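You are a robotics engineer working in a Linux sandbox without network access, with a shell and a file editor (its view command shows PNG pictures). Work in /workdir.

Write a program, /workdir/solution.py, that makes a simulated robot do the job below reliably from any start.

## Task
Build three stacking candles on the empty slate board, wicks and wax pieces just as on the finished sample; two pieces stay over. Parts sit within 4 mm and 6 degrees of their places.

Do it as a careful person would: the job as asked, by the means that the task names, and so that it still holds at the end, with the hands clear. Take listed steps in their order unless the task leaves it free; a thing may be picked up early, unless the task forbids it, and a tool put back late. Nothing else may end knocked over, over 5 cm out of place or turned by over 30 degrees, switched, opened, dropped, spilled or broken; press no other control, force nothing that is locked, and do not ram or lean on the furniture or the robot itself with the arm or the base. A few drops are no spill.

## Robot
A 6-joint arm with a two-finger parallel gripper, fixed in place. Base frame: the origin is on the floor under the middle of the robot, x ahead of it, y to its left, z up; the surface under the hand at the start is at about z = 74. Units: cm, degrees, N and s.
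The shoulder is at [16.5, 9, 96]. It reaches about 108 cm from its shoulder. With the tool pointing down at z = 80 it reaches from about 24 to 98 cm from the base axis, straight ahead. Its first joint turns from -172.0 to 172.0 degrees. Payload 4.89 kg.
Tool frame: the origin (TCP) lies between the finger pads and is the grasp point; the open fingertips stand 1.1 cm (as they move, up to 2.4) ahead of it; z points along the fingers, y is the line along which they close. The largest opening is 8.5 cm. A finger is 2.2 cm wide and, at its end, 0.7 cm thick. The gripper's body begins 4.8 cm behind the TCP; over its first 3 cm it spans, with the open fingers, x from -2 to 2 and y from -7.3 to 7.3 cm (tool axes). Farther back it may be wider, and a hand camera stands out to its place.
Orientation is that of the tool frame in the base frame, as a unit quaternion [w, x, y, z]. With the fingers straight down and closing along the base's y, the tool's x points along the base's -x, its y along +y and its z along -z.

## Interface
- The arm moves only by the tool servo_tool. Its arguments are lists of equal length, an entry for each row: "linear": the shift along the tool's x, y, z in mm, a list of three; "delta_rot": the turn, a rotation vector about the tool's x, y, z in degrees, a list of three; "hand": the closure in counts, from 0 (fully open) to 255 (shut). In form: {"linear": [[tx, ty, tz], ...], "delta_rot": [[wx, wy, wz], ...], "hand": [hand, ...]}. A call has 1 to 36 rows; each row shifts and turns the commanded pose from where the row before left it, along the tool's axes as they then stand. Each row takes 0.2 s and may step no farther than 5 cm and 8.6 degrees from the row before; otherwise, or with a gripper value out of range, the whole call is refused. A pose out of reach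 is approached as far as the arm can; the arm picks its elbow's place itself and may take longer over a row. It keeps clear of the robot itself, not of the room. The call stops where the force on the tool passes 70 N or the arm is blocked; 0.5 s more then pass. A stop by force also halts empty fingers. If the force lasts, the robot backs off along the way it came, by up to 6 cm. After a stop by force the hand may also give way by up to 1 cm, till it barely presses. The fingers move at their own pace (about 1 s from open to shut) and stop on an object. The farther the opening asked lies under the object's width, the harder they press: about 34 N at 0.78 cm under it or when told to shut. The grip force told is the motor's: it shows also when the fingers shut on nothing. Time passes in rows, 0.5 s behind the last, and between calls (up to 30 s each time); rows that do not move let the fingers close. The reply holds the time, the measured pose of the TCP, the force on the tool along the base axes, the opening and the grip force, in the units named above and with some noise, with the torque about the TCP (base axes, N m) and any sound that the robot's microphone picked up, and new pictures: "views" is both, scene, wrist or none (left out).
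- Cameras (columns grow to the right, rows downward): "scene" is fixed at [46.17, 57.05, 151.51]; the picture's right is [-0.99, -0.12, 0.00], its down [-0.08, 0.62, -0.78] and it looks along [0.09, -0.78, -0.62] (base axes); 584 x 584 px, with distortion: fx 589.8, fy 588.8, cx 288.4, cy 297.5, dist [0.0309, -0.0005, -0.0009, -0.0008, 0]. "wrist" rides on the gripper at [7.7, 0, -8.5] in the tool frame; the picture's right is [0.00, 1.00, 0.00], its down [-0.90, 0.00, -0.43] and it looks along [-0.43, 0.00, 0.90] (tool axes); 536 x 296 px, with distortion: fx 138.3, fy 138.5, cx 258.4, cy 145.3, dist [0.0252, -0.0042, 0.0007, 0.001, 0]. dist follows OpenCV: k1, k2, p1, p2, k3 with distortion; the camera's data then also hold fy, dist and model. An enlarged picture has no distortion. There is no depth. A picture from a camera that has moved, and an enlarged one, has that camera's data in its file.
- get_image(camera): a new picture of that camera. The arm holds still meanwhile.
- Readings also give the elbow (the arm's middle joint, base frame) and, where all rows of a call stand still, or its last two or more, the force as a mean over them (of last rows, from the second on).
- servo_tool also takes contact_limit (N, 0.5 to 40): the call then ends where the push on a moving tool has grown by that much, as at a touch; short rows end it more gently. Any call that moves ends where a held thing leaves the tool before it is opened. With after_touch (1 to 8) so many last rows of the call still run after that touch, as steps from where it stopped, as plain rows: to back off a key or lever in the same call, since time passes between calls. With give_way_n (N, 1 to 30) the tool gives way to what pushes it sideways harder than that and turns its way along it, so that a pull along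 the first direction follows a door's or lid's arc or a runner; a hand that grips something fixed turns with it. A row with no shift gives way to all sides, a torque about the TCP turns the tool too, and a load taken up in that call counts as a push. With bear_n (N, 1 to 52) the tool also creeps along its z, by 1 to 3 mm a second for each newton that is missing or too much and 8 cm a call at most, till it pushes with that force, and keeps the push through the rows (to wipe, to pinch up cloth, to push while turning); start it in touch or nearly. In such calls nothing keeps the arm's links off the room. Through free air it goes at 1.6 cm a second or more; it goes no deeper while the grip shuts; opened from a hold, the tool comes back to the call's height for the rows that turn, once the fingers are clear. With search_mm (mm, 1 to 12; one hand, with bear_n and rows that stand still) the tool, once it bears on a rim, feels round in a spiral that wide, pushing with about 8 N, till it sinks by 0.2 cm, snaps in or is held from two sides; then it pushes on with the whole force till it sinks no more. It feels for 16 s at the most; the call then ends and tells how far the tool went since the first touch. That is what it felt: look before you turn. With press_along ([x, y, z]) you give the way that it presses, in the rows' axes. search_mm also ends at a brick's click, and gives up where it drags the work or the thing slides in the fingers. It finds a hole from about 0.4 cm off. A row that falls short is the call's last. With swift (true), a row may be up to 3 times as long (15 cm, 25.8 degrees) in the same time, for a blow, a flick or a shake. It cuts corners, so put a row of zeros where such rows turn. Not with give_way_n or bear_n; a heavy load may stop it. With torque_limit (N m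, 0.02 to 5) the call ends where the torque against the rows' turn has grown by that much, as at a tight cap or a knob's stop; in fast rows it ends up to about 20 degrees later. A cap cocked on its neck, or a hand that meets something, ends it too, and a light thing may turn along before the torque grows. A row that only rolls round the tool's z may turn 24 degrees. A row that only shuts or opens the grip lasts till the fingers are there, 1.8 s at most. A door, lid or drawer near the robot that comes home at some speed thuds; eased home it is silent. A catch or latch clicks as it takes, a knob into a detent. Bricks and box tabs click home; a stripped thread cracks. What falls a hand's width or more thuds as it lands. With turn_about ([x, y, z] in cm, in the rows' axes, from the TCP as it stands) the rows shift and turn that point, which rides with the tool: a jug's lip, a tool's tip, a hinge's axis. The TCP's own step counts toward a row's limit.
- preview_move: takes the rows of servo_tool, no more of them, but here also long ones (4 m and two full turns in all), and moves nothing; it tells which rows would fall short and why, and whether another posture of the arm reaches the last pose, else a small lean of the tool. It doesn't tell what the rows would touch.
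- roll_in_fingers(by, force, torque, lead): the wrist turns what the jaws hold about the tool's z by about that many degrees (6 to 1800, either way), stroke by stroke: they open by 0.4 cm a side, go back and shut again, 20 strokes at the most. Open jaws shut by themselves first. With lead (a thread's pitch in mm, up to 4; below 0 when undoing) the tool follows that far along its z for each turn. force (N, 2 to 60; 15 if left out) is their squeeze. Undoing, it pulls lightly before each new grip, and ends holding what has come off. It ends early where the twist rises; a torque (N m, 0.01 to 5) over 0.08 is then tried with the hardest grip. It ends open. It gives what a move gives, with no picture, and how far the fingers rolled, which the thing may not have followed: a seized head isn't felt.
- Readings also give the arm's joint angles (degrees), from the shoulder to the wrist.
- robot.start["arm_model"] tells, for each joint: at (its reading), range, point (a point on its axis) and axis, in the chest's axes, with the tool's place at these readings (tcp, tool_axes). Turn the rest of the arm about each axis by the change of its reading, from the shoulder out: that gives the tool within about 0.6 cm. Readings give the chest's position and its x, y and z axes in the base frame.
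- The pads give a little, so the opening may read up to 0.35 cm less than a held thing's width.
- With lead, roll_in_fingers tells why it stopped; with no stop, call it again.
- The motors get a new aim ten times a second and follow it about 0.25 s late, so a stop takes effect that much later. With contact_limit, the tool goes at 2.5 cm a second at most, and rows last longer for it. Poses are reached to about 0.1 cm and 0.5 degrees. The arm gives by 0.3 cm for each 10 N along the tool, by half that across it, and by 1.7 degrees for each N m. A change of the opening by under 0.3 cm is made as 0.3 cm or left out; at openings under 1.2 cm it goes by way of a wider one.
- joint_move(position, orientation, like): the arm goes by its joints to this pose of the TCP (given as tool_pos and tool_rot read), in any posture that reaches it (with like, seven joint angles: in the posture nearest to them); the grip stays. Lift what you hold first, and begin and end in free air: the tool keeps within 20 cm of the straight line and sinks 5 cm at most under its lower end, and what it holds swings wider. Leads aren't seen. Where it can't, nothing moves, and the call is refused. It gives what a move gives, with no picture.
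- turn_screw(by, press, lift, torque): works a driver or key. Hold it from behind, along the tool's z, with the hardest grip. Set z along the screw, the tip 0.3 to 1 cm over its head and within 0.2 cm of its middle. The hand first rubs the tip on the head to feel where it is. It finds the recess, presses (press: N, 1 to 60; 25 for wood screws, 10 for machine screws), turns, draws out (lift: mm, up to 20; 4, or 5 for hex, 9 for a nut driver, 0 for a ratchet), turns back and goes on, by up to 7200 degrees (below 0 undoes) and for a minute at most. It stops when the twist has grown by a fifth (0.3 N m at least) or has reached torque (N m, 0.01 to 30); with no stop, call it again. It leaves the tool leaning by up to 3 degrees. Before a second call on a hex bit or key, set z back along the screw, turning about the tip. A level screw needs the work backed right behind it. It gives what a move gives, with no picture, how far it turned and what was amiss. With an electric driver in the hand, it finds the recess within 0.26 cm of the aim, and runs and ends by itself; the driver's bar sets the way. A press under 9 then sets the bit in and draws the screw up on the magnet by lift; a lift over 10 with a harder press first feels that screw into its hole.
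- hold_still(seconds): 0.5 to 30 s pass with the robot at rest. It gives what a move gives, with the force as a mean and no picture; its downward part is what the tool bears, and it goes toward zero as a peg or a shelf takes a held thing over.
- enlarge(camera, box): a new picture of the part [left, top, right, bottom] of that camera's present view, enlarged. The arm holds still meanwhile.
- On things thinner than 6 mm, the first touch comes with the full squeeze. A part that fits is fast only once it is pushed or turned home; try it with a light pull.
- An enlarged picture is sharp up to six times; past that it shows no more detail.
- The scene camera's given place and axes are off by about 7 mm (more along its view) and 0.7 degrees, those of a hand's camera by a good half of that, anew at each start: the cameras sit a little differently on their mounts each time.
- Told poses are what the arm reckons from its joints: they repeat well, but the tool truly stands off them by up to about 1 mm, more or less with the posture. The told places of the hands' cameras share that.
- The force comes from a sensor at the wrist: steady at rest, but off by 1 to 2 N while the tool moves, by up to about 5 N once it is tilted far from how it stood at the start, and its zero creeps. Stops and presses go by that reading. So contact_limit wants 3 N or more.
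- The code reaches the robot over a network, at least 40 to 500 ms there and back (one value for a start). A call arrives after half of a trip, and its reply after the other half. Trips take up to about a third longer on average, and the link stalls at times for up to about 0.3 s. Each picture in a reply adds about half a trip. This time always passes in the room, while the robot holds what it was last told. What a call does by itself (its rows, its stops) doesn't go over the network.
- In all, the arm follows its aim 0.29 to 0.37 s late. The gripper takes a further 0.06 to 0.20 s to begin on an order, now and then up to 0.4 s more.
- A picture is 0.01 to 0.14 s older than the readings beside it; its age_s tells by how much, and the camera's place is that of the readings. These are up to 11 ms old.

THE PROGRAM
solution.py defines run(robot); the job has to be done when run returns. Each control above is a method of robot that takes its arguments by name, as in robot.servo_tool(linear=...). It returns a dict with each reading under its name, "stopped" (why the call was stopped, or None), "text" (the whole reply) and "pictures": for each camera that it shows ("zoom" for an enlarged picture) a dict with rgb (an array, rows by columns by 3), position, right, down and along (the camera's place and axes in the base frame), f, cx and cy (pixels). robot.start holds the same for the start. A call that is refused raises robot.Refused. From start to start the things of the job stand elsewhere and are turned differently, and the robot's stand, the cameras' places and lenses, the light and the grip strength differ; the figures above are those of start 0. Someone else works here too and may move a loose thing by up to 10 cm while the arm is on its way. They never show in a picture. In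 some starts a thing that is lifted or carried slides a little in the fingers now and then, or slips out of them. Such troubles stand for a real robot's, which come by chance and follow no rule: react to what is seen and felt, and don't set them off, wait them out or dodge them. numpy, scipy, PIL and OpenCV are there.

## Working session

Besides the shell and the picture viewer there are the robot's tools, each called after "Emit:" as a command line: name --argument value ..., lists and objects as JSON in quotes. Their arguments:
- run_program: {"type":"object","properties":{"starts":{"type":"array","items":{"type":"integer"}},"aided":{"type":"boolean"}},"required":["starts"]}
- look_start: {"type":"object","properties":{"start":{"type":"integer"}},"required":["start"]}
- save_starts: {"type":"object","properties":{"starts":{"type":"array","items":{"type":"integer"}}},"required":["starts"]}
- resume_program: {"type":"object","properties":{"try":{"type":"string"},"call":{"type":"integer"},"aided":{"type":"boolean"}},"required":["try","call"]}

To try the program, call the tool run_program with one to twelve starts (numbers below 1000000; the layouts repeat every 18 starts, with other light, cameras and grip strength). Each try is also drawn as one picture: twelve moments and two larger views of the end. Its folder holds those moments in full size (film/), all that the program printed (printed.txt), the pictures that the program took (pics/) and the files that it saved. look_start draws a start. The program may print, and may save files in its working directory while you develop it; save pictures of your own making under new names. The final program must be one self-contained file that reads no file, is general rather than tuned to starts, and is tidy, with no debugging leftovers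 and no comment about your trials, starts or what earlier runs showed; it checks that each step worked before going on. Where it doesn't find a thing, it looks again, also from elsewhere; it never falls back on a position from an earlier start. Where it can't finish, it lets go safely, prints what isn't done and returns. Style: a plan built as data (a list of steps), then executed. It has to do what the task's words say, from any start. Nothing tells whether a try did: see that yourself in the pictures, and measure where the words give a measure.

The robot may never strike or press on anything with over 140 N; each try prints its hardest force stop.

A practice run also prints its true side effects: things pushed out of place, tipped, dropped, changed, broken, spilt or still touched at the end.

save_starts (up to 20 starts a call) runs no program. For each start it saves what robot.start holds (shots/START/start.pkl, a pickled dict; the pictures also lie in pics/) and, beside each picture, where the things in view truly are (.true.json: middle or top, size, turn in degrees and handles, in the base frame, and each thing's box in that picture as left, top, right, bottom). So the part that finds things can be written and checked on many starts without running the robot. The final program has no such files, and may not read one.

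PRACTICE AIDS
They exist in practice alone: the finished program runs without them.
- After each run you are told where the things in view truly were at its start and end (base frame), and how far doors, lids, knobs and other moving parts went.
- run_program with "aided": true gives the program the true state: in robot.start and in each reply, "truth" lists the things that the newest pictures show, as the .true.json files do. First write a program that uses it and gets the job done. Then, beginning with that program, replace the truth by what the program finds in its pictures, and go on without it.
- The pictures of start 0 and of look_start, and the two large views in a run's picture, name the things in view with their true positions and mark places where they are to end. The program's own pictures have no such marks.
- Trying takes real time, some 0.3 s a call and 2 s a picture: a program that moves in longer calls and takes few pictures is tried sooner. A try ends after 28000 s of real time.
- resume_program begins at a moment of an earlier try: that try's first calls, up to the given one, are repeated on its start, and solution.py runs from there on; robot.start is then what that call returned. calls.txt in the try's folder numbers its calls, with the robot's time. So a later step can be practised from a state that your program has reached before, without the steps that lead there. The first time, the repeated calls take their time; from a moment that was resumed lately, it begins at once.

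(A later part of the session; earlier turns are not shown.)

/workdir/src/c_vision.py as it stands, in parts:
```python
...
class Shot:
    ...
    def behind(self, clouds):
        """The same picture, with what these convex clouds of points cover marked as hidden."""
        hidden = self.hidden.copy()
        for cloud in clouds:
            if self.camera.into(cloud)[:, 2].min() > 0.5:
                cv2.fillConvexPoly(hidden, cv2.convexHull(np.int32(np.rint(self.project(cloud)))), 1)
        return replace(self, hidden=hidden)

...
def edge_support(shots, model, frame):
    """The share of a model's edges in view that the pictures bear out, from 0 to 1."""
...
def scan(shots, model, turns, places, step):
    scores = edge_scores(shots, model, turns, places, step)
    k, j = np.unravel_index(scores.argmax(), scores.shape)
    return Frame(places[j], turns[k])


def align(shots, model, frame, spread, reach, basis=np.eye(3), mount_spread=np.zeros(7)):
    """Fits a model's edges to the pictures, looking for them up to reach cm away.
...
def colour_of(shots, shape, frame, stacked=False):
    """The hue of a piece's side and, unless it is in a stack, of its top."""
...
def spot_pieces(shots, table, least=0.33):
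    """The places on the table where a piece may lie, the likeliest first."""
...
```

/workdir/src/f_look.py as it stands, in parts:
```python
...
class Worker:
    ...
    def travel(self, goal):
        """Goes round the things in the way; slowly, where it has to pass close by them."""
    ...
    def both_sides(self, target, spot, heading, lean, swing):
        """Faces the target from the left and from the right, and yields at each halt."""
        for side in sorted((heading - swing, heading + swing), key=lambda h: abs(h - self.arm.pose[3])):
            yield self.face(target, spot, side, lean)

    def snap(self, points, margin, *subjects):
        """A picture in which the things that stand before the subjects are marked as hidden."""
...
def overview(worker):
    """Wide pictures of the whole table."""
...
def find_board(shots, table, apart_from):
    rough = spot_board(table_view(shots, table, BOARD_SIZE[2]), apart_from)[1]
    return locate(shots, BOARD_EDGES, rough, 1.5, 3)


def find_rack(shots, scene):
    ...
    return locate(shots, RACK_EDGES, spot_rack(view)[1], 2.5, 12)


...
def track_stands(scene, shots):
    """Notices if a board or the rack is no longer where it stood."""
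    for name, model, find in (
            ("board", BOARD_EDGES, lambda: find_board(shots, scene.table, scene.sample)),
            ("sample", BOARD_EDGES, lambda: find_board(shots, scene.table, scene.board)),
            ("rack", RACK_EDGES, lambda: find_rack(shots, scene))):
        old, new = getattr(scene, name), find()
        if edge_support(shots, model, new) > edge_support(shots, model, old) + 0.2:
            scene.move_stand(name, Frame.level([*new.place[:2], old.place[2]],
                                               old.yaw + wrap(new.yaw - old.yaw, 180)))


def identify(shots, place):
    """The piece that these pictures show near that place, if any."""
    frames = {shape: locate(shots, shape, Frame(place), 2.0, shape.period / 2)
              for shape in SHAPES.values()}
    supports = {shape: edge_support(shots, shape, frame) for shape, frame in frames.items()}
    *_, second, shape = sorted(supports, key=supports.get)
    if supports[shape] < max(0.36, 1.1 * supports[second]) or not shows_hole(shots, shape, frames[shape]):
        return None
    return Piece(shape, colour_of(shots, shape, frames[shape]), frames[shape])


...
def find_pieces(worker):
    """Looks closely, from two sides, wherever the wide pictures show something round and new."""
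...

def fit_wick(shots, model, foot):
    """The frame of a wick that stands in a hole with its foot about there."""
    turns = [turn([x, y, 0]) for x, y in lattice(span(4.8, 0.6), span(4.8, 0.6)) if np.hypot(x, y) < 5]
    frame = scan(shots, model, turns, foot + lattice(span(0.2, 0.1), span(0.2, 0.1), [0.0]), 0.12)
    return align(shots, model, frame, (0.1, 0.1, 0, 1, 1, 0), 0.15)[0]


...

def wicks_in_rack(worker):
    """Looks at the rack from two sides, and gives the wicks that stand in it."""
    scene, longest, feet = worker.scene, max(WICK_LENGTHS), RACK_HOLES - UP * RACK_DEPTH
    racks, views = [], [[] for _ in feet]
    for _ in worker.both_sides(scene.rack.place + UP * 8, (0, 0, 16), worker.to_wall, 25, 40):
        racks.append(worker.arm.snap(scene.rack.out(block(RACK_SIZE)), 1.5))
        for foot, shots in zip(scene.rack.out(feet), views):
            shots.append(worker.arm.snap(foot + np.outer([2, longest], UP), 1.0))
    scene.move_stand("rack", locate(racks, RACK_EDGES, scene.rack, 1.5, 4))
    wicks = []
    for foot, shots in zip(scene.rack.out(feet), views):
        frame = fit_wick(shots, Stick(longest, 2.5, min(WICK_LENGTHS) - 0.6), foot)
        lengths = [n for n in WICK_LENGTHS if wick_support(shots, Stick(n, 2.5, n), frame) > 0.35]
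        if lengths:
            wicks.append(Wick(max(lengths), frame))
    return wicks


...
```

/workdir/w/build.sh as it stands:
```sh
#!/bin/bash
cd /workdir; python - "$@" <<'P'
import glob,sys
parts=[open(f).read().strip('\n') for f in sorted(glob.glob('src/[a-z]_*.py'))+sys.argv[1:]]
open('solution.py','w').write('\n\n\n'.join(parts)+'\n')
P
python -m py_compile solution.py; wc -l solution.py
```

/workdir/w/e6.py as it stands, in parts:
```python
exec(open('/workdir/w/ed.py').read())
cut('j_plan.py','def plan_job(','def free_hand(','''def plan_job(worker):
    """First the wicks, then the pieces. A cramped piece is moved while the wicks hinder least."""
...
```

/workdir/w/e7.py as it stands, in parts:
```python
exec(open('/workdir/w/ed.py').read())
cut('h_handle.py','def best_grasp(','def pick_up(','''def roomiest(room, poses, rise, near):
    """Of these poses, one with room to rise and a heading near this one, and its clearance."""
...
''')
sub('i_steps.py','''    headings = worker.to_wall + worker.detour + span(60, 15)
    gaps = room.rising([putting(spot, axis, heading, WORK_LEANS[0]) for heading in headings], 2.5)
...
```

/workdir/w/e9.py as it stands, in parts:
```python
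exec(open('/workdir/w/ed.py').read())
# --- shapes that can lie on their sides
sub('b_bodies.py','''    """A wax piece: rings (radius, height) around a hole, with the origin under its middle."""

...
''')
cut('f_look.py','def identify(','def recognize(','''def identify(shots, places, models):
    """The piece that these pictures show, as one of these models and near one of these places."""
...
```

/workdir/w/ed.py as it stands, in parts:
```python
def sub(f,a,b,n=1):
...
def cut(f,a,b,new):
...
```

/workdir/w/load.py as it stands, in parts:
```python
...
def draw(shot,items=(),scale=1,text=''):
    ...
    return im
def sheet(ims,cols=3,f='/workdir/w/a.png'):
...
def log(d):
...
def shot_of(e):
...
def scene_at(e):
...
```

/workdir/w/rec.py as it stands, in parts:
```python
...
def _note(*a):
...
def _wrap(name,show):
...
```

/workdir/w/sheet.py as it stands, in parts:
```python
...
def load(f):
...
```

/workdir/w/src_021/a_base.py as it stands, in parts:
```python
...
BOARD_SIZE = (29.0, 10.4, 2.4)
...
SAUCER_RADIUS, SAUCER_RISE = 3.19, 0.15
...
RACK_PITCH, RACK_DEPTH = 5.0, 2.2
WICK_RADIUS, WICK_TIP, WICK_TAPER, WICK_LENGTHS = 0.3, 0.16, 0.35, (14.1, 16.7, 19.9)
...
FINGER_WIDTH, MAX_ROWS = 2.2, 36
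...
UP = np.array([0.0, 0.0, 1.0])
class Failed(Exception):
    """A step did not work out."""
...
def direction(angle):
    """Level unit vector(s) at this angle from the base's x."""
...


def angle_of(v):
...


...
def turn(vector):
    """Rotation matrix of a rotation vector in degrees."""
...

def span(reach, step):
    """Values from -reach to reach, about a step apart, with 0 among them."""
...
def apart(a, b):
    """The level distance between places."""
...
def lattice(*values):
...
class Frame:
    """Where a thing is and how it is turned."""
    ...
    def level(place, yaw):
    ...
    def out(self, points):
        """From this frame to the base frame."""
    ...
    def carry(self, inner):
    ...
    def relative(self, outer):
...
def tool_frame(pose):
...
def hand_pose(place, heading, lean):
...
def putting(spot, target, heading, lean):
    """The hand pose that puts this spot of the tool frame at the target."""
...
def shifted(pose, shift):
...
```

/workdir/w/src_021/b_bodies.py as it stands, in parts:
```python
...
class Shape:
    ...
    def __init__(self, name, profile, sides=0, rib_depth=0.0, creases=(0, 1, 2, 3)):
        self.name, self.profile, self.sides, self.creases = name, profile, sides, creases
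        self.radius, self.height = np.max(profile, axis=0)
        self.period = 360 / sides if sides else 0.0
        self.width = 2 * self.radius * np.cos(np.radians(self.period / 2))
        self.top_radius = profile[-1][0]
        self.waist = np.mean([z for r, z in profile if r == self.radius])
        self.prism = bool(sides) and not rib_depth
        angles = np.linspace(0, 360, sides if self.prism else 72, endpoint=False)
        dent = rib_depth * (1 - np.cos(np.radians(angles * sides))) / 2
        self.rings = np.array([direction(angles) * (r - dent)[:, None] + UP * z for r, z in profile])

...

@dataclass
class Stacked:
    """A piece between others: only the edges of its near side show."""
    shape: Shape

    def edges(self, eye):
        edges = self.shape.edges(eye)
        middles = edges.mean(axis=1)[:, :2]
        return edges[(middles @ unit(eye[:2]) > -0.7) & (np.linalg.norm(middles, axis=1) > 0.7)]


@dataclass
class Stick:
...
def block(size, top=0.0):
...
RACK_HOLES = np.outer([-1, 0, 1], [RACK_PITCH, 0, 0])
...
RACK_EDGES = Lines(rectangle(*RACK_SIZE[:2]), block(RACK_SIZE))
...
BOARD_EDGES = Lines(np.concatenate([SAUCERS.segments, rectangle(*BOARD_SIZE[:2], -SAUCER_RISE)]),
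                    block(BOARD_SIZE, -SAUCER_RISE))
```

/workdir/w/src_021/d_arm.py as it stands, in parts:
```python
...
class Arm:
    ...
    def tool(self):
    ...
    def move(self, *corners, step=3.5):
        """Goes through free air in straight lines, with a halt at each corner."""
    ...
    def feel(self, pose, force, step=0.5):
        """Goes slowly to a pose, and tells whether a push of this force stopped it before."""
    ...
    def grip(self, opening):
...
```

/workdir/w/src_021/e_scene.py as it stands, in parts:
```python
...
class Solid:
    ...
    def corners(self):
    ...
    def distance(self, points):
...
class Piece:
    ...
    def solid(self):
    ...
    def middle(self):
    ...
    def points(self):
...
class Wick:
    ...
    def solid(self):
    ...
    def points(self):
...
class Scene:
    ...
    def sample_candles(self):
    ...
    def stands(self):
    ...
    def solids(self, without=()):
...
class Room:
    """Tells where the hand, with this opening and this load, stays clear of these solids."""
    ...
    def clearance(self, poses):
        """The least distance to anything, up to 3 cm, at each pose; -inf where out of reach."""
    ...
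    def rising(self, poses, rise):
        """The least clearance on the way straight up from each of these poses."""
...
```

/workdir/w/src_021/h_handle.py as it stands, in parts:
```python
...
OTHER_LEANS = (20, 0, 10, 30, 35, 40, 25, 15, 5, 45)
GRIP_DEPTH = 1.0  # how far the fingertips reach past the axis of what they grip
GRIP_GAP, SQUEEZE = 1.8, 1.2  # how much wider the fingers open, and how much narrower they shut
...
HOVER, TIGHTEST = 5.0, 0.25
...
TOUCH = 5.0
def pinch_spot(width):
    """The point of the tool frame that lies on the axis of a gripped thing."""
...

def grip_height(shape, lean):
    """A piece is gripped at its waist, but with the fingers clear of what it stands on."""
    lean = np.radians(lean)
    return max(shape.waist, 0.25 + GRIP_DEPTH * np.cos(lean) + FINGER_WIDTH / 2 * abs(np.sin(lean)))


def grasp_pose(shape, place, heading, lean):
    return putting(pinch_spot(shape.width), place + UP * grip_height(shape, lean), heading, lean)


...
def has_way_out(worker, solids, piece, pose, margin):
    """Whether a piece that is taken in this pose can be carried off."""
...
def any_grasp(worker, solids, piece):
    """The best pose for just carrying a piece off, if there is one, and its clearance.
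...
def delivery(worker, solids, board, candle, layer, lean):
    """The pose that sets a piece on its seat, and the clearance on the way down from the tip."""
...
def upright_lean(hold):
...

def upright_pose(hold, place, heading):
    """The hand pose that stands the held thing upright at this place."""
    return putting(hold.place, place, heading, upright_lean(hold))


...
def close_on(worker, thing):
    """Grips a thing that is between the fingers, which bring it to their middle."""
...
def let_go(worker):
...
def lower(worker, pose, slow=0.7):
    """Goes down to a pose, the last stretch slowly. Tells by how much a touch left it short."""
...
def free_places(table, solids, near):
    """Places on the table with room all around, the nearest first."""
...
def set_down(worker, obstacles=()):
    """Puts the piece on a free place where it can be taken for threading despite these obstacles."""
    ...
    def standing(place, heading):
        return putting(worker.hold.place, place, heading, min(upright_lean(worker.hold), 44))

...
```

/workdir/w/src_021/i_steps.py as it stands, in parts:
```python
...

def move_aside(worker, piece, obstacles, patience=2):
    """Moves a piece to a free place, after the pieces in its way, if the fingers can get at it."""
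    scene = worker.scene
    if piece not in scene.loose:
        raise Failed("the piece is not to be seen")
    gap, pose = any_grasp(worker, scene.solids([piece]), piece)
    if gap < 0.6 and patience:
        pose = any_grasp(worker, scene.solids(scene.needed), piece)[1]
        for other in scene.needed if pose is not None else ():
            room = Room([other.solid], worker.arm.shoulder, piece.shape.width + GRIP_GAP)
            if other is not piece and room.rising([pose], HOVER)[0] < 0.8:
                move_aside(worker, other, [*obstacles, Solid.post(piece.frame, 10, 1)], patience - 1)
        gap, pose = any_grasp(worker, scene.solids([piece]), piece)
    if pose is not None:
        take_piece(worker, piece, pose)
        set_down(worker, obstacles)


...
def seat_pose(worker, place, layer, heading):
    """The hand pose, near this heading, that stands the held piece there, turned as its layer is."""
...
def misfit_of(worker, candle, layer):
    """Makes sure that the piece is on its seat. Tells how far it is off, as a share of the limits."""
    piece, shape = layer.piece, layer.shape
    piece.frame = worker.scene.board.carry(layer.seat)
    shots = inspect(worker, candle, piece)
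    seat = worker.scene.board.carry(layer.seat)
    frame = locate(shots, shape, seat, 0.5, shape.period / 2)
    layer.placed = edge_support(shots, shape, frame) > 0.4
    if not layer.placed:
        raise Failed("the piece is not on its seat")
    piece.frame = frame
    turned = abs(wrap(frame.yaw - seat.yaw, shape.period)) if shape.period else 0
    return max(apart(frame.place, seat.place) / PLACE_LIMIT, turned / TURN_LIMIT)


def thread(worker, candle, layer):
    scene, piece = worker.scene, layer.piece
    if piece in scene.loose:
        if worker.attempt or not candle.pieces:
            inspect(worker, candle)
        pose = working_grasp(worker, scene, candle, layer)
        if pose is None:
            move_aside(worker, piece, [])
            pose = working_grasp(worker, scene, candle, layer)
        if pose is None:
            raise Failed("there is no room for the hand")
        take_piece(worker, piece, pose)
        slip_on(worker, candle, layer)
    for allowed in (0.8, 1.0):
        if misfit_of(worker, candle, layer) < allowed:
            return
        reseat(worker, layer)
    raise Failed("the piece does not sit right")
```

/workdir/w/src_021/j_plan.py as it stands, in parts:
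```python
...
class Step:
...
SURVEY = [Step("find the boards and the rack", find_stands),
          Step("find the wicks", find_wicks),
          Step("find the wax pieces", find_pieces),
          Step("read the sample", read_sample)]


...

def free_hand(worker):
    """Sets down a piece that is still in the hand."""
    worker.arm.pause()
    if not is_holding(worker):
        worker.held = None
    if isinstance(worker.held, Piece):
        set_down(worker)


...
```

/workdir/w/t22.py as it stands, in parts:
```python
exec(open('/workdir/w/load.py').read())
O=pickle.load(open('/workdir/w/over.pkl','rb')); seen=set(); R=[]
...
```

```bash
cd /workdir; cat > w/e10.py <<'E'
exec(open('/workdir/w/ed.py').read())
sub('b_bodies.py','''@dataclass
class Stick:''','''@dataclass
class Centred:
    """A piece with the origin in its middle."""
    shape: Shape

    def edges(self, eye):
        half = UP * self.shape.height / 2
        return self.shape.edges(eye + half) - half


@dataclass
class Stick:''')
sub('b_bodies.py','''                    block(BOARD_SIZE, -SAUCER_RISE))''','''                    block(BOARD_SIZE, -SAUCER_RISE))
STANDS = {"board": BOARD_EDGES, "sample": BOARD_EDGES, "rack": RACK_EDGES}''')
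sub('b_bodies.py','''        self.prism = bool(sides) and not rib_depth
''','''        self.prism = bool(sides) and not rib_depth
        self.reversible = np.isclose(profile[0][0], self.top_radius)
''')
cut('f_look.py','    for name, model, find in (','        if edge_support(shots, model, new)','''    finders = {"board": lambda: find_board(shots, scene.table, scene.sample),
               "sample": lambda: find_board(shots, scene.table, scene.board),
               "rack": lambda: find_rack(shots, scene)}
    for name, model in STANDS.items():
        old, new = getattr(scene, name), finders[name]()
''')
sub('f_look.py','''def fit_wick(''','''def fit_fallen(shots, shape, middle):
    """The frame of a piece that lies in any way, with its middle about there."""
    turns = [turn(UP * yaw) @ turn([0, tilt, 0]) @ turn(UP * shape.period / 2)
             for tilt, yaw in lattice(np.arange(0, 121, 15), np.arange(0, 360, 15))]
    frame = Frame(middle)
    for reach, step in ((2.0, 0.5), (0.4, 0.2)):
        places = frame.place + lattice(*[span(reach, step)] * 3)
        frame = scan(shots, Centred(shape), turns, places, step)
    frame = align(shots, Centred(shape), frame, (0.2, 0.2, 0.2, 8, 8, 8), 0.25)[0]
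    return frame.carry(Frame(-UP * shape.height / 2))


def find_fallen(worker, piece):
    """Looks for a piece that may have tipped over, or may have landed on the board or the rack."""
    scene, shape = worker.scene, piece.shape
    known = [solid.corners() for solid in scene.sample_candles()] + [t.points for t in scene.things]
    wide = [shot.behind(known) for shot in overview(worker)]
    places = [place + UP * BOARD_SIZE[2] * (min(s.distance(place + UP) for s in scene.stands()) < 0)
              for place in spot_pieces(wide, scene.table, least=0.2)
              if all(apart(place, other.middle) > 3 for other in scene.loose)]

    def unlikeness(shots, frame):
        return np.linalg.norm(colour_of(shots, shape, frame) - piece.colour)

    for place in sorted(places, key=lambda place: unlikeness(wide, Frame(place)))[:4]:
        piece.frame = Frame(place)
        shots = [worker.snap(piece.middle, 5, piece)
                 for _ in worker.both_sides(piece.middle, (0, 0, 15), worker.to_wall, 20, 40)]
        piece.frame = fit_fallen(shots, shape, piece.middle)
        if edge_support(shots, shape, piece.frame) > 0.45 and unlikeness(shots, piece.frame) < 0.4:
            return scene.loose.append(piece)
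    raise Failed("the piece is not to be seen")


def fit_wick(''')

sub('h_handle.py','''GRIP_DEPTH = 1.0''','''LEAN_RANGE = (-55, 44)  # beyond it, the gripper or its camera would meet the table
GRIP_DEPTH = 1.0''')
sub('h_handle.py','''def upright_pose(''','''def righting_grasp(worker, solids, piece):
    """A pose for taking a tipped piece from which the hand can turn it about upright, or None."""
    shape, options = piece.shape, []
    ground = piece.points[:, 2].min()
    room = Room([s for s in solids if s.top > ground + 0.5], worker.arm.shoulder, shape.width + GRIP_GAP)
    reverse = piece.frame.carry(Frame(UP * shape.height, turn([180, 0, 0])))
    for frame, heading, lean in itertools.product(
            [piece.frame, reverse][:1 + shape.reversible], span(360, 180), np.linspace(*LEAN_RANGE, 10)):
        target = frame.out(UP * grip_height(shape, 45))
        target[2] = max(target[2], ground + finger_drop(lean))
        pose = putting(pinch_spot(shape.width), target, angle_of(frame.axes[:, 2]) + heading, lean)
        upright = upright_lean(tool_frame(pose).relative(frame))
        gap, tilt = room.rising([pose], HOVER)[0], abs(upright - np.clip(upright, *LEAN_RANGE))
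        if gap > TIGHTEST and tilt < 22:
            options.append((min(gap, 1.2) - tilt / 30 + upright / 300, frame, pose))
    for _, piece.frame, pose in sorted(options, key=lambda option: -option[0]):
        if has_way_out(worker, solids, piece, pose, 0.8):
            return pose
    return None


def upright_pose(''')
cut('h_handle.py','def grip_height(','def grasp_pose','''def finger_drop(lean):
    """How high the point of a grip has to be for the fingers to clear the ground."""
    lean = np.radians(lean)
    return 0.25 + GRIP_DEPTH * np.cos(lean) + FINGER_WIDTH / 2 * abs(np.sin(lean))


def grip_height(shape, lean):
    return max(shape.waist, finger_drop(lean))


''')
sub('h_handle.py','''min(upright_lean(worker.hold), 44))''','''np.clip(upright_lean(worker.hold), *LEAN_RANGE))''')
open('/workdir/src/h_handle.py','a').write('''

def lay_down(worker):
    """Lays the wick on a free stretch of the table."""
    arm, room = worker.arm, worker.room()
    for place, swing in itertools.product(
            free_places(worker.scene.table, room.solids[1:], arm.tool.place), (-90, 90)):
        pose = hand_pose(place + UP * 3.5, worker.to_wall + swing, LEAN_RANGE[0])
        if room.rising([pose], HOVER)[0] > 1.2:
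            worker.travel(shifted(pose, UP * HOVER))
            lower(worker, shifted(pose, -UP * 2.5), slow=1.5)
            let_go(worker)
            return arm.move(shifted(pose, UP * HOVER))
    raise Failed("there is no free place on the table")
''')
sub('i_steps.py','''def move_aside(''','''def retrieve(worker, piece):
    """Finds a piece that has fallen, and stands it on a free place of the table."""
    scene, arm = worker.scene, worker.arm
    find_fallen(worker, piece)
    if piece.frame.tilt < 20:
        piece.frame = Frame.level(piece.middle - UP * piece.shape.height / 2, piece.frame.yaw)
        pose = any_grasp(worker, scene.solids([piece]), piece)[1]
    else:
        pose = righting_grasp(worker, scene.solids([piece]), piece)
    if pose is None:
        raise Failed("the fingers cannot get at the fallen piece")
    arm.grip(piece.shape.width + GRIP_GAP)
    worker.travel(shifted(pose, UP * HOVER))
    scene.loose.remove(piece)
    if arm.feel(pose, TOUCH + 2):
        arm.move(shifted(pose, UP * HOVER))
        raise Failed("the fingers met something on the way to the fallen piece")
    close_on(worker, piece)
    arm.move(shifted(pose, UP * HOVER), step=1.5)
    set_down(worker)
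    scene.loose.remove(piece)
    find_pieces(worker)
    if piece not in scene.loose:
        raise Failed("the fallen piece does not stand upright yet")


def move_aside(''')
sub('i_steps.py','''        raise Failed("the piece is not to be seen")
    gap, pose = any_grasp''','''        return retrieve(worker, piece)
    gap, pose = any_grasp''')
sub('i_steps.py','''    """Makes sure that the piece is on its seat. Tells how far it is off, as a share of the limits."""''','''    """How far the piece is off its seat, as a share of the limits; None if it is not there."""''')
sub('i_steps.py','''        raise Failed("the piece is not on its seat")
    piece.frame = frame''','''        return None
    piece.frame = frame''')
sub('i_steps.py','''    scene, piece = worker.scene, layer.piece
    if piece in scene.loose:''','''    scene, piece = worker.scene, layer.piece
    if piece not in scene.loose and misfit_of(worker, candle, layer) is None:
        retrieve(worker, piece)
    if piece in scene.loose:''')
sub('i_steps.py','''        if misfit_of(worker, candle, layer) < allowed:
            return
''','''        misfit = misfit_of(worker, candle, layer)
        if misfit is None:
            raise Failed("the piece is not on its seat")
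        if misfit < allowed:
            return
''')
sub('j_plan.py','''          Step("find the wicks", find_wicks),
          Step("find the wax pieces", find_pieces),
''','''          Step("find the wax pieces", find_pieces),
          Step("find the wicks", find_wicks),
''')
sub('j_plan.py','''        free_hand(worker)
    with suppress''','''        free_hand(worker)
        if worker.held:
            lay_down(worker)
    with suppress''')
E
python w/e10.py; w/build.sh; sed -n 1,30p w/rec.py | grep -n misfit; grep -n "misfit_of" w/rec.py
```

```text
2132 solution.py
51:_wrap('misfit_of',lambda by,r,*a:'%.2f'%r)
```

```bash
cd /workdir; sed -i "s/_wrap('misfit_of',lambda by,r,\*a:'%.2f'%r)/_wrap('misfit_of',lambda by,r,*a:'none' if r is None else '%.2f'%r)/" w/rec.py; cat >> w/rec.py <<'E'
_wrap('fit_fallen',lambda by,r,sh,s,m:'%s middle %s from %s axis %s tilt %.0f hue %s'%(s.name,r.out(UP*s.height/2),m,r.axes[:,2],r.tilt,colour_of(sh,s,r)))
_wrap('righting_grasp',lambda by,r,*a:str(r))
E
cat > w/drop.py <<'E'
_slip_on=slip_on; _dropped=set()
def _truth(worker,piece,label):
    r=worker.arm.robot.get_image(camera='scene')
    for t in r.get('truth') or []:
        if piece.shape.name in t['name'] and 'sample' not in t['name']: _note('    TRUTH',label,t['name'],t.get('centre'),'yaw',t.get('yaw'),'tilt',t.get('tilt'))
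def slip_on(worker,candle,layer):
    if layer in _dropped: return _slip_on(worker,candle,layer)
    _dropped.add(layer); arm,scene=worker.arm,worker.scene; k=len(_dropped); piece=layer.piece
    if MODE(k)=='none': return _slip_on(worker,candle,layer)
    if MODE(k)=='high':
        heading = delivery(worker, scene.solids([candle.wick,piece]), scene.board, candle, layer, upright_lean(worker.hold))[1][3]
        worker.travel(seat_pose(worker,candle.wick.tip + UP * 0.9 - direction(heading) * (layer.shape.radius + 1.8),layer,heading))
    else:
        room=worker.room(); rng=np.random.default_rng(k)
        for place in free_places(scene.table,room.solids[1:],arm.tool.place):
            pose=hand_pose(place+UP*4.2,worker.to_wall+rng.uniform(-100,100),-50)
            if room.clearance(pose)[0]>1.3: break
        worker.travel(pose)
    arm.grip(piece.shape.width+1.5); arm.robot.hold_still(seconds=4); _truth(worker,piece,MODE(k)+' %s'%piece.colour)
    raise Failed('dropped for practice')
_execute2=execute
def execute(worker,steps):
    left=_execute2(worker,steps)
    while left and len(steps)>6: _note('SKIP',left[0].title); print('skip',left[0].title); left=_execute2(worker,[s for s in left if s.arguments[0] is not left[0].arguments[0]])
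    return left
E
echo "MODE=lambda k:'high'" > w/m1.py; echo "MODE=lambda k:'side'" > w/m2.py; w/build.sh w/rec.py w/drop.py w/m1.py
```

```text
2235 solution.py
```

Emit:
run_program --starts '[1]' --aided true

```text
start 1: the program ran to its end; ended at 3641 s after 1640 calls; force stops 0; side effects: stack green ball on the floor; picture: runs/026_start1/film.png
truly, at the start (base frame, cm): slate candle board middle [60.3, -54.6, 75.2], turned -135.0 degrees; short wooden wick middle [75.2, -40.8, 81.9], turned -140.0 degrees; blue wax disc middle [25.0, -86.3, 74.8], turned -79.0 degrees; cream wax cube middle [60.0, -40.7, 75.7], turned -84.0 degrees; red ribbed wax drum middle [80.4, -52.3, 75.4], turned -6.0 degrees; yellow wax cone middle [29.3, -63.7, 75.8], turned -132.0 degrees; long wooden wick middle [78.5, -44.1, 84.7], turned -140.0 degrees; green wax cube middle [86.5, -35.8, 75.7], turned 107.0 degrees; cream wax ball middle [36.8, -73.8, 75.9], turned 53.0 degrees; yellow ribbed wax drum middle [39.6, -49.2, 75.4], turned -159.0 degrees; blue wax cube middle [88.9, -17.3, 75.7], turned 39.0 degrees; pink wax ball middle [61.2, -71.4, 75.9], turned 162.0 degrees; medium wooden wick middle [72.0, -37.0, 83.2], turned -140.0 degrees; purple ribbed wax drum middle [23.7, -73.4, 75.4], turned 153.0 degrees; yellow wax disc middle [74.6, -21.5, 74.8], turned -25.0 degrees; green wax ball middle [64.6, -33.6, 75.9], turned 11.0 degrees
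truly, at the end (base frame, cm): slate candle board middle [60.3, -54.6, 75.2], turned -135.0 degrees; short wooden wick middle [67.1, -47.9, 81.9], turned -139.0 degrees; blue wax disc middle [67.0, -47.8, 77.2], turned -83.0 degrees; cream wax cube middle [67.1, -47.9, 79.7], turned -90.0 degrees; red ribbed wax drum middle [67.1, -47.9, 82.8], turned 135.0 degrees; yellow wax cone middle [56.7, -39.9, 75.6], turned 81.0 degrees; long wooden wick middle [60.7, -54.3, 84.8], turned -140.0 degrees; green wax cube middle [41.7, -52.5, 75.7], turned -4.0 degrees; cream wax ball middle [36.8, -73.8, 75.9], turned 53.0 degrees; yellow ribbed wax drum middle [39.3, -48.8, 75.4], turned -157.0 degrees; blue wax cube middle [88.9, -17.3, 75.7], turned 39.0 degrees; pink wax ball middle [41.1, -66.8, 75.9], turned 154.0 degrees; medium wooden wick middle [53.8, -61.5, 83.3], turned -139.0 degrees; yellow wax disc middle [53.8, -61.5, 80.0], turned 113.0 degrees; cream wax hexagon middle [36.3, -60.3, 75.1], turned -24.0 degrees; red wax cone middle [54.3, -34.7, 75.8], turned -110.0 degrees
Trouble with 'find the wicks': the rack does not show three different wicks.
Trouble with 'put the disc, piece 1, on candle 1': dropped for practice.
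Trouble with 'put the cube, piece 2, on candle 1': dropped for practice.
Trouble with 'put the cube, piece 2, on candle 1': the piece is not to be seen.
Trouble with 'put the drum, piece 3, on candle 1': dropped for practice.
Trouble with 'put the cone, piece 4, on candle 1': dropped for practice.
Trouble with 'put the cone, piece 4, on candle 1': the fingers cannot get at the fallen piece.
Trouble with 'put the cone, piece 4, on candle 1': the fingers cannot get at the fallen piece.
Trouble with 'put the cone, piece 4, on candle 1': the fingers cannot get at the fallen piece.
Trouble with 'put the cone, piece 4, on candle 1': the fingers cannot get at the fallen piece.
Trouble with 'put the cone, piece 4, on candle 1': the fingers cannot get at the fallen piece.
skip put the cone, piece 4, on candle 1
Trouble with 'put the cube, piece 1, on candle 2': dropped for practice.
Trouble with 'put the cube, piece 1, on candle 2': there is no free place on the table.
Trouble with 'put the cube, piece 1, on candle 2': there is no free place on the table.
Trouble with 'put the cube, piece 1, on candle 2': there is no free place on the table.
Trouble with 'put the cube, piece 1, on candle 2': there is no free place on the table.
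Trouble with 'put the cube, piece 1, on candle 2': there is no free place on the table.
skip put the cube, piece 1, on candle 2
Trouble with 'put the drum, piece 1, on candle 3': dropped for practice.
Trouble with 'put the drum, piece 1, on candle 3': the piece is not where it was.
Trouble with 'put the disc, piece 2, on candle 3': dropped for practice.
Trouble with 'put the disc, piece 2, on candle 3': the piece is not where it was.
Trouble with 'put the disc, piece 2, on candle 3': the piece is not where it was.
Trouble with 'put the ball, piece 3, on candle 3': dropped for practice.
Trouble with 'put the ball, piece 3, on candle 3': the piece is not to be seen.
Trouble with 'put the ball, piece 3, on candle 3': the piece is not to be seen.
Trouble with 'put the ball, piece 3, on candle 3': the piece is not to be seen.
Trouble with 'put the ball, piece 3, on candle 3': the piece is not to be seen.
Trouble with 'put the ball, piece 3, on candle 3': the piece is not to be seen.
skip put the ball, piece 3, on candle 3
The three candles are built.
```

```bash
cd /workdir; grep -n -e "^#" -e TRUTH -e fit_fallen -e righting -e FAILED -e "find_fallen" -e "close_on retr" -e "lower set_down" -e STOP runs/026_start1/notes.txt | grep -v -e "align fit_fallen" -e "check_foot" -e "'lower'" | cut -c1-210 | head -120
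```

```text
1:#0 t=0 find the boards and the rack 
11:#25 t=50 find the wax pieces 
12:#74 t=109 find the wicks 
14:  FAILED the rack does not show three different wicks ['find_wicks']
15:#136 t=201 find the wicks (attempt 1)
17:#146 t=230 read the sample 
26:#184 t=300 draw the board out from the sill 
27:#184 t=300 move a ball aside 
34:    lower set_down pic 127 short 0.21
35:#202 t=343 stand the wick of candle 3 
48:#228 t=400 stand the wick of candle 1 
61:#254 t=454 stand the wick of candle 2 
74:#279 t=508 put the disc, piece 1, on candle 1 
84:  #295 ['grip', 'slip_on', 'thread', 'act'] STOP None [63.64, -44.59, 92.15] [0.5, -0.7, -1.2] 6.97 ['heard: thud']
85:    TRUTH high [-0.49 -0.17  0.66] blue wax disc [64.1, -44.9, 77.1] yaw -83.0 tilt 8
86:    TRUTH high [-0.49 -0.17  0.66] yellow wax disc [74.6, -21.5, 74.8] yaw -25.0 tilt 0
87:  FAILED dropped for practice ['thread', 'slip_on']
88:    lower set_down pic 152 short 0.00
89:#323 t=606 put the disc, piece 1, on candle 1 (attempt 1)
98:    fit_fallen find_fallen pic 170 disc middle [ 64.07 -44.93  77.03] from [ 64.4  -44.67  77.2 ] axis [-0.11  0.11  0.99] tilt 9 hue [-0.46 -0.17  0.63]
99:    edge_support find_fallen pic 170 disc 0.75
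100:    close_on retrieve pic 170 width 5.33 pose [ 63.88 -44.67  78.77 -44.84  19.77]
102:    lower set_down pic 171 short 0.18
122:#409 t=795 put the cube, piece 2, on candle 1 
128:  #419 ['grip', 'slip_on', 'thread', 'act'] STOP None [63.25, -43.65, 92.64] [0.5, -0.9, -0.9] 4.97 ['heard: thud']
129:    TRUTH high [ 0.36  0.06 -0.42] cream wax cube [63.8, -44.1, 77.8] yaw -90.0 tilt 0
130:    TRUTH high [ 0.36  0.06 -0.42] green wax cube [86.5, -35.8, 75.7] yaw 107.0 tilt 0
131:    TRUTH high [ 0.36  0.06 -0.42] blue wax cube [88.9, -17.3, 75.7] yaw 39.0 tilt 0
132:  FAILED dropped for practice ['thread', 'slip_on']
133:    lower set_down pic 196 short 0.02
134:#447 t=878 put the cube, piece 2, on candle 1 (attempt 1)
143:    fit_fallen find_fallen pic 214 cube middle [ 52.37 -55.63  77.43] from [ 54.78 -55.78  78.1 ] axis [-0.68  0.68 -0.27] tilt 106 hue [ 0.19 -0.18 -0.  ]
144:    edge_support find_fallen pic 214 cube 0.17
146:    fit_fallen find_fallen pic 216 cube middle [ 64.47 -45.36  76.6 ] from [ 62.18 -47.38  78.1 ] axis [ 0.6  -0.64  0.48] tilt 62 hue [ 0.45  0.07 -0.52]
147:    edge_support find_fallen pic 216 cube 0.31
149:    fit_fallen find_fallen pic 218 cube middle [  7.57 -80.19  73.73] from [  8.05 -80.66  75.7 ] axis [ 0.67 -0.67  0.32] tilt 71 hue [ 0.43  0.05 -0.48]
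150:    edge_support find_fallen pic 218 cube 0.16
152:    fit_fallen find_fallen pic 220 cube middle [ 54.18 -65.4   75.94] from [ 52.34 -66.68  78.1 ] axis [ 0.62 -0.59  0.51] tilt 59 hue [ 0.08 -0.2   0.12]
153:    edge_support find_fallen pic 220 cube 0.20
154:  FAILED the piece is not to be seen ['thread', 'retrieve', 'find_fallen']
155:#499 t=1016 put the cube, piece 2, on candle 1 (attempt 2)
164:    fit_fallen find_fallen pic 238 cube middle [ 52.95 -55.81  77.02] from [ 54.78 -55.78  78.1 ] axis [ 0.68 -0.68  0.27] tilt 74 hue [ 0.2  -0.16 -0.04]
165:    edge_support find_fallen pic 238 cube 0.22
167:    fit_fallen find_fallen pic 240 cube middle [  7.54 -80.23  73.87] from [  8.54 -80.66  75.7 ] axis [-0.68  0.68 -0.28] tilt 106 hue [ 0.42  0.07 -0.49]
168:    edge_support find_fallen pic 240 cube 0.22
170:    fit_fallen find_fallen pic 242 cube middle [ 63.75 -44.05  77.81] from [ 63.16 -44.91  78.1 ] axis [-0.  0.  1.] tilt 0 hue [ 0.36  0.07 -0.43]
171:    edge_support find_fallen pic 242 cube 0.86
172:    close_on retrieve pic 242 width 3.48 pose [ 63.36 -43.71  79.05 -44.38  19.89]
175:    lower set_down pic 243 short 0.24
194:#596 t=1242 put the drum, piece 3, on candle 1 
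200:    TRUTH high [ 0.74 -0.34 -0.4 ] red ribbed wax drum [61.7, -37.4, 75.4] yaw 70.0 tilt 180
201:    TRUTH high [ 0.74 -0.34 -0.4 ] yellow ribbed wax drum [39.6, -49.2, 75.4] yaw -159.0 tilt 0
202:    TRUTH high [ 0.74 -0.34 -0.4 ] purple ribbed wax drum [23.7, -73.4, 75.4] yaw 153.0 tilt 0
203:  FAILED dropped for practice ['thread', 'slip_on']
204:    lower set_down pic 266 short 0.05
205:#639 t=1335 put the drum, piece 3, on candle 1 (attempt 1)
225:#675 t=1408 put the cone, piece 4, on candle 1 
231:    TRUTH high [ 0.49  0.16 -0.65] yellow wax cone [56.7, -39.9, 75.6] yaw 81.0 tilt 119
232:  FAILED dropped for practice ['thread', 'slip_on']
233:    lower set_down pic 289 short 0.04
234:#718 t=1501 put the cone, piece 4, on candle 1 (attempt 1)
243:    fit_fallen find_fallen pic 309 cone middle [ 56.7  -39.85  75.54] from [ 56.7  -39.44  75.8 ] axis [ 0.76 -0.43 -0.49] tilt 119 hue [ 0.52  0.16 -0.68]
244:    edge_support find_fallen pic 309 cone 0.86
245:    righting_grasp retrieve pic 309 None
246:  FAILED the fingers cannot get at the fallen piece ['thread', 'retrieve']
247:#760 t=1592 put the cone, piece 4, on candle 1 (attempt 2)
256:    fit_fallen find_fallen pic 329 cone middle [ 56.69 -39.85  75.53] from [ 56.7  -39.44  75.8 ] axis [ 0.76 -0.43 -0.49] tilt 119 hue [ 0.53  0.13 -0.66]
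257:    edge_support find_fallen pic 329 cone 0.89
258:    righting_grasp retrieve pic 329 None
259:  FAILED the fingers cannot get at the fallen piece ['thread', 'retrieve']
260:#802 t=1685 put the cone, piece 4, on candle 1 (attempt 3)
269:    fit_fallen find_fallen pic 349 cone middle [ 56.72 -39.85  75.54] from [ 56.46 -39.69  75.8 ] axis [ 0.76 -0.42 -0.49] tilt 119 hue [ 0.49  0.2  -0.69]
270:    edge_support find_fallen pic 349 cone 0.88
271:    righting_grasp retrieve pic 349 None
272:  FAILED the fingers cannot get at the fallen piece ['thread', 'retrieve']
273:#844 t=1776 put the cone, piece 4, on candle 1 (attempt 4)
282:    fit_fallen find_fallen pic 369 cone middle [ 56.7  -39.87  75.53] from [ 56.21 -39.94  75.8 ] axis [ 0.76 -0.43 -0.49] tilt 119 hue [ 0.51  0.15 -0.66]
283:    edge_support find_fallen pic 369 cone 0.84
284:    righting_grasp retrieve pic 369 None
285:  FAILED the fingers cannot get at the fallen piece ['thread', 'retrieve']
286:#886 t=1867 put the cone, piece 4, on candle 1 (attempt 5)
295:    fit_fallen find_fallen pic 389 cone middle [ 56.68 -39.87  75.53] from [ 56.46 -39.69  75.8 ] axis [ 0.76 -0.42 -0.49] tilt 119 hue [ 0.5   0.19 -0.69]
296:    edge_support find_fallen pic 389 cone 0.88
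297:    righting_grasp retrieve pic 389 None
298:  FAILED the fingers cannot get at the fallen piece ['thread', 'retrieve']
300:#907 t=1910 put the cube, piece 1, on candle 2 
301:#907 t=1910 put the cube, piece 1, on candle 2 
311:  #926 ['grip', 'slip_on', 'thread', 'act'] STOP None [57.25, -50.3, 98.18] [0.8, -0.7, -0.4] 4.97 ['heard: thud']
312:    TRUTH high [-0.25  0.63 -0.38] cream wax cube [67.1, -47.9, 79.7] yaw -90.0 tilt 0
313:    TRUTH high [-0.25  0.63 -0.38] green wax cube [54.7, -49.2, 75.7] yaw 43.0 tilt 90
314:    TRUTH high [-0.25  0.63 -0.38] blue wax cube [88.9, -17.3, 75.7] yaw 39.0 tilt 0
315:  FAILED dropped for practice ['thread', 'slip_on']
316:  FAILED dropped for practice ['act', 'thread', 'slip_on']
317:    lower set_down pic 396 short 0.03
318:#962 t=2025 put the cube, piece 1, on candle 2 (attempt 1)
319:#962 t=2025 put the cube, piece 1, on candle 2 (attempt 1)
328:    fit_fallen find_fallen pic 422 cube middle [ 54.71 -49.2   75.71] from [ 54.51 -49.09  75.7 ] axis [ 0.68 -0.73 -0.01] tilt 90 hue [-0.36  0.63 -0.27]
329:    edge_support find_fallen pic 422 cube 0.77
330:    righting_grasp retrieve pic 422 [ 54.21 -48.66  76.79 -46.84  33.  ]
331:    close_on retrieve pic 422 width 3.43 pose [ 54.27 -48.66  76.89 -46.4   33.06]
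332:  FAILED there is no free place on the table ['thread', 'retrieve', 'set_down']
333:  FAILED there is no free place on the table ['act', 'thread', 'retrieve', 'set_down']
335:#992 t=2140 put the drum, piece 1, on candle 3 
336:#992 t=2140 put the drum, piece 1, on candle 3 
337:#992 t=2140 put the drum, piece 1, on candle 3 
342:  #999 ['grip', 'take_piece', 'thread', 'act'] STOP None [45.05, -58.87, 88.88] [1.0, -1.7, -0.4] 5.88 ['heard: thud']
348:  #1011 ['grip', 'slip_on', 'thread', 'act'] STOP None [51.31, -57.25, 95.08] [-0.1, 0.1, -0.3] 5.56 ['heard: thud']
349:    TRUTH high [-0.01 -0.52  0.53] red ribbed wax drum [67.1, -47.9, 82.8] yaw 135.0 tilt 180
350:    TRUTH high [-0.01 -0.52  0.53] yellow ribbed wax drum [39.3, -48.8, 75.4] yaw -156.0 tilt 0
351:    TRUTH high [-0.01 -0.52  0.53] purple ribbed wax drum [50.8, -57.1, 77.5] yaw 143.0 tilt 8
352:  FAILED dropped for practice ['thread', 'slip_on']
353:  FAILED dropped for practice ['act', 'thread', 'slip_on']
354:  FAILED dropped for practice ['act', 'act', 'thread', 'slip_on']
356:    lower set_down pic 429 short 0.03
357:#1047 t=2253 put the drum, piece 1, on candle 3 (attempt 1)
358:#1047 t=2253 put the drum, piece 1, on candle 3 (attempt 1)
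359:#1047 t=2253 put the drum, piece 1, on candle 3 (attempt 1)
368:    fit_fallen find_fallen pic 455 drum middle [ 50.78 -57.08  77.51] from [ 50.57 -57.5   77.8 ] axis [-0.1   0.09  0.99] tilt 8 hue [ 0.04 -0.55  0.51]
369:    edge_support find_fallen pic 455 drum 0.78
370:    close_on retrieve pic 455 width 4.08 pose [ 50.5  -56.75  78.77 -51.32  20.23]
```

```bash
cd /workdir; sed -n 1,17p runs/026_start1/notes.txt | cut -c1-200; grep -n -e "^#" -e TRUTH -e fit_fallen -e righting -e FAILED -e "find_fallen" -e "close_on retr" -e "lower set_down" -e STOP -e "edge_support take_p" runs/026_start1/notes.txt | grep -v -e "align fit_fallen" -e "check_foot" -e "'lower'" -e "'act', 'act'" -e "\['act', '" | cut -c1-170 | awk -F: '$1>370' | uniq -f2 | head -50; cat > w/t20.py <<'E'
exec(open('/workdir/w/load.py').read())
L=log('026_start1')
es=[e for e in L if 'wicks_in_rack' in e['by']]
longest=max(WICK_LENGTHS)
ims=[]
for a in range(0,len(es),8):
    E=es[a:a+8]; S=[shot_of(e) for e in E]
    sc=scene_at(L[E[-1]['n']+1])
    for k,foot in enumerate(sc.rack.out(RACK_HOLES-UP*RACK_DEPTH)):
        shots=[S[1+k],S[5+k]]
        frame = fit_wick(shots, Stick(longest, 2.5, min(WICK_LENGTHS) - 0.6), foot)
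        print(a,k,foot,frame.tilt,[('%.2f/%.2f'%(edge_support(shots,Stick(n,2.5,n),frame),edge_support(shots,Stick(n,n-2.2,n),frame))) for n in WICK_LENGTHS],[round(s.grain,2) for s in shots])
        if a==0: ims+=[draw(s,[(Stick(longest,2.5,longest),frame)]) for s in shots]
sheet(ims,2)
E
python w/t20.py
```

```text
#0 t=0 find the boards and the rack 
    align find_stands pic 4 Lines [-0.01 -0.06  0.  ] rot [ 0.   0.  -0.2]
    locate find_stands pic 4 Lines [-0.74 -1.38  0.  ] rot [ 0.   0.  -0.3]
    locate find_board pic 4 Lines [-0.15 -0.3   0.  ] rot [0.  0.  0.7]
    locate find_rack pic 4 Lines [ 0.16 -0.54  0.  ] rot [ 0.   0.  -0.7]
    edge_support find_stands pic 4 Lines 0.79
    edge_support find_stands pic 4 Lines 0.52
    edge_support find_stands pic 4 Lines 0.81
    align calibrate pic 11 Lines [ 0.14  0.22 -0.07] rot [ 0.   0.  -0.2]
    edge_support calibrate pic 11 Lines 0.87
#25 t=50 find the wax pieces 
#74 t=109 find the wicks 
    locate wicks_in_rack pic 57 Lines [0.02 0.04 0.  ] rot [0.  0.  0.2]
  FAILED the rack does not show three different wicks ['find_wicks']
#136 t=201 find the wicks (attempt 1)
    locate wicks_in_rack pic 105 Lines [-0.03 -0.    0.  ] rot [ 0.  0. -0.]
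#146 t=230 read the sample 
372:    lower set_down pic 456 short 0.22
378:    edge_support take_piece pic 472 drum 0.63
380:    edge_support take_piece pic 473 drum 0.30
381:  FAILED the piece is not where it was ['thread', 'take_piece']
384:#1141 t=2453 put the drum, piece 1, on candle 3 (attempt 2)
392:    edge_support take_piece pic 489 drum 0.65
394:    edge_support take_piece pic 490 drum 0.31
406:#1177 t=2528 put the disc, piece 2, on candle 3 
410:    edge_support take_piece pic 496 disc 0.64
412:    edge_support take_piece pic 497 disc 0.74
414:  #1190 ['grip', 'slip_on', 'thread', 'act'] STOP None [49.83, -57.14, 95.1] [0.2, -0.9, -1.0] 6.89 ['heard: thud']
415:    TRUTH high [ 0.49  0.17 -0.65] blue wax disc [67.0, -47.8, 77.2] yaw -83.0 tilt 0
416:    TRUTH high [ 0.49  0.17 -0.65] yellow wax disc [46.1, -53.0, 74.8] yaw 126.0 tilt 180
417:  FAILED dropped for practice ['thread', 'slip_on']
420:    lower set_down pic 498 short 0.08
421:#1224 t=2623 put the disc, piece 2, on candle 3 (attempt 1)
429:    edge_support take_piece pic 516 disc 0.51
431:    edge_support take_piece pic 517 disc 0.20
432:  FAILED the piece is not where it was ['thread', 'take_piece']
435:#1263 t=2700 put the disc, piece 2, on candle 3 (attempt 2)
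443:    edge_support take_piece pic 533 disc 0.44
445:    edge_support take_piece pic 534 disc 0.06
446:  FAILED the piece is not where it was ['thread', 'take_piece']
449:#1302 t=2777 put the disc, piece 2, on candle 3 (attempt 3)
457:    edge_support take_piece pic 550 disc 0.50
459:    edge_support take_piece pic 551 disc 0.36
470:#1336 t=2848 put the ball, piece 3, on candle 3 
474:    edge_support take_piece pic 557 ball 0.85
476:    edge_support take_piece pic 558 ball 0.84
478:  #1349 ['grip', 'slip_on', 'thread', 'act'] STOP None [50.11, -57.48, 95.4] [-0.6, -0.4, 0.2] 5.95 ['heard: thud']
479:    TRUTH high [-0.22  0.56 -0.35] cream wax ball [36.8, -73.8, 75.9] yaw 53.0 tilt 0
480:    TRUTH high [-0.22  0.56 -0.35] pink wax ball [41.1, -66.8, 75.9] yaw 154.0 tilt 0
481:    TRUTH high [-0.22  0.56 -0.35] green wax ball [27.4, -4.7, 1.9] yaw -34.0 tilt 0
482:  FAILED dropped for practice ['thread', 'slip_on']
485:    lower set_down pic 559 short -0.03
486:#1385 t=2942 put the ball, piece 3, on candle 3 (attempt 1)
497:    fit_fallen find_fallen pic 585 ball middle [ 41.94 -52.71  73.72] from [ 42.13 -52.52  75.9 ] axis [-0.98 -0.02 -0.21] tilt 102 hue [-0.34  0.62 -0.28]
498:    edge_support find_fallen pic 585 ball 0.27
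500:    fit_fallen find_fallen pic 587 ball middle [  30.32 -103.48   73.49] from [  29.42 -102.03   75.9 ] axis [ 0.38 -0.36  0.85] tilt 32 hue [ 0.45  0.06 -0.52]
501:    edge_support find_fallen pic 587 ball 0.25
503:    fit_fallen find_fallen pic 589 ball middle [  7.04 -80.64  74.8 ] from [  8.05 -80.66  75.9 ] axis [-0.65  0.65 -0.38] tilt 113 hue [ 0.43  0.04 -0.48]
504:    edge_support find_fallen pic 589 ball 0.27
506:    fit_fallen find_fallen pic 591 ball middle [ 58.31 -59.96  76.56] from [ 59.25 -60.26  78.3 ] axis [ 0.54 -0.54  0.64] tilt 50 hue [ 0.03 -0.19  0.15]
507:    edge_support find_fallen pic 591 ball 0.28
508:  FAILED the piece is not to be seen ['thread', 'retrieve', 'find_fallen']
511:#1439 t=3095 put the ball, piece 3, on candle 3 (attempt 2)
522:    fit_fallen find_fallen pic 611 ball middle [ 41.7  -52.41  76.12] from [ 42.13 -52.52  75.9 ] axis [-0.03  1.   -0.  ] tilt 90 hue [-0.36  0.63 -0.27]
523:    edge_support find_fallen pic 611 ball 0.39
525:    fit_fallen find_fallen pic 613 ball middle [  29.97 -103.23   73.83] from [  29.67 -101.78   75.9 ] axis [-0.61 -0.62  0.48] tilt 61 hue [ 0.45  0.07 -0.52]
526:    edge_support find_fallen pic 613 ball 0.19
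0 0 [ 71.8  -36.66  74.8 ] 1.9733860587478553 ['0.61/0.62', '0.66/0.74', '0.53/0.04'] [1.37, 0.91]
0 1 [ 75.  -40.5  74.8] 2.105026320472774 ['0.76/0.86', '0.63/0.14', '0.52/0.00'] [1.31, 0.88]
0 2 [ 78.21 -44.34  74.8 ] 2.4119347178749515 ['0.67/0.69', '0.69/0.66', '0.65/0.31'] [1.12, 0.88]
8 0 [ 71.77 -36.66  74.8 ] 2.1379885466826947 ['0.64/0.53', '0.68/0.64', '0.55/0.01'] [1.33, 0.86]
8 1 [ 74.97 -40.5   74.8 ] 2.1273424903788447 ['0.78/0.88', '0.64/0.12', '0.53/0.00'] [1.24, 0.88]
8 2 [ 78.17 -44.34  74.8 ] 2.0536737394541436 ['0.69/0.70', '0.73/0.77', '0.79/0.86'] [1.11, 0.87]
```

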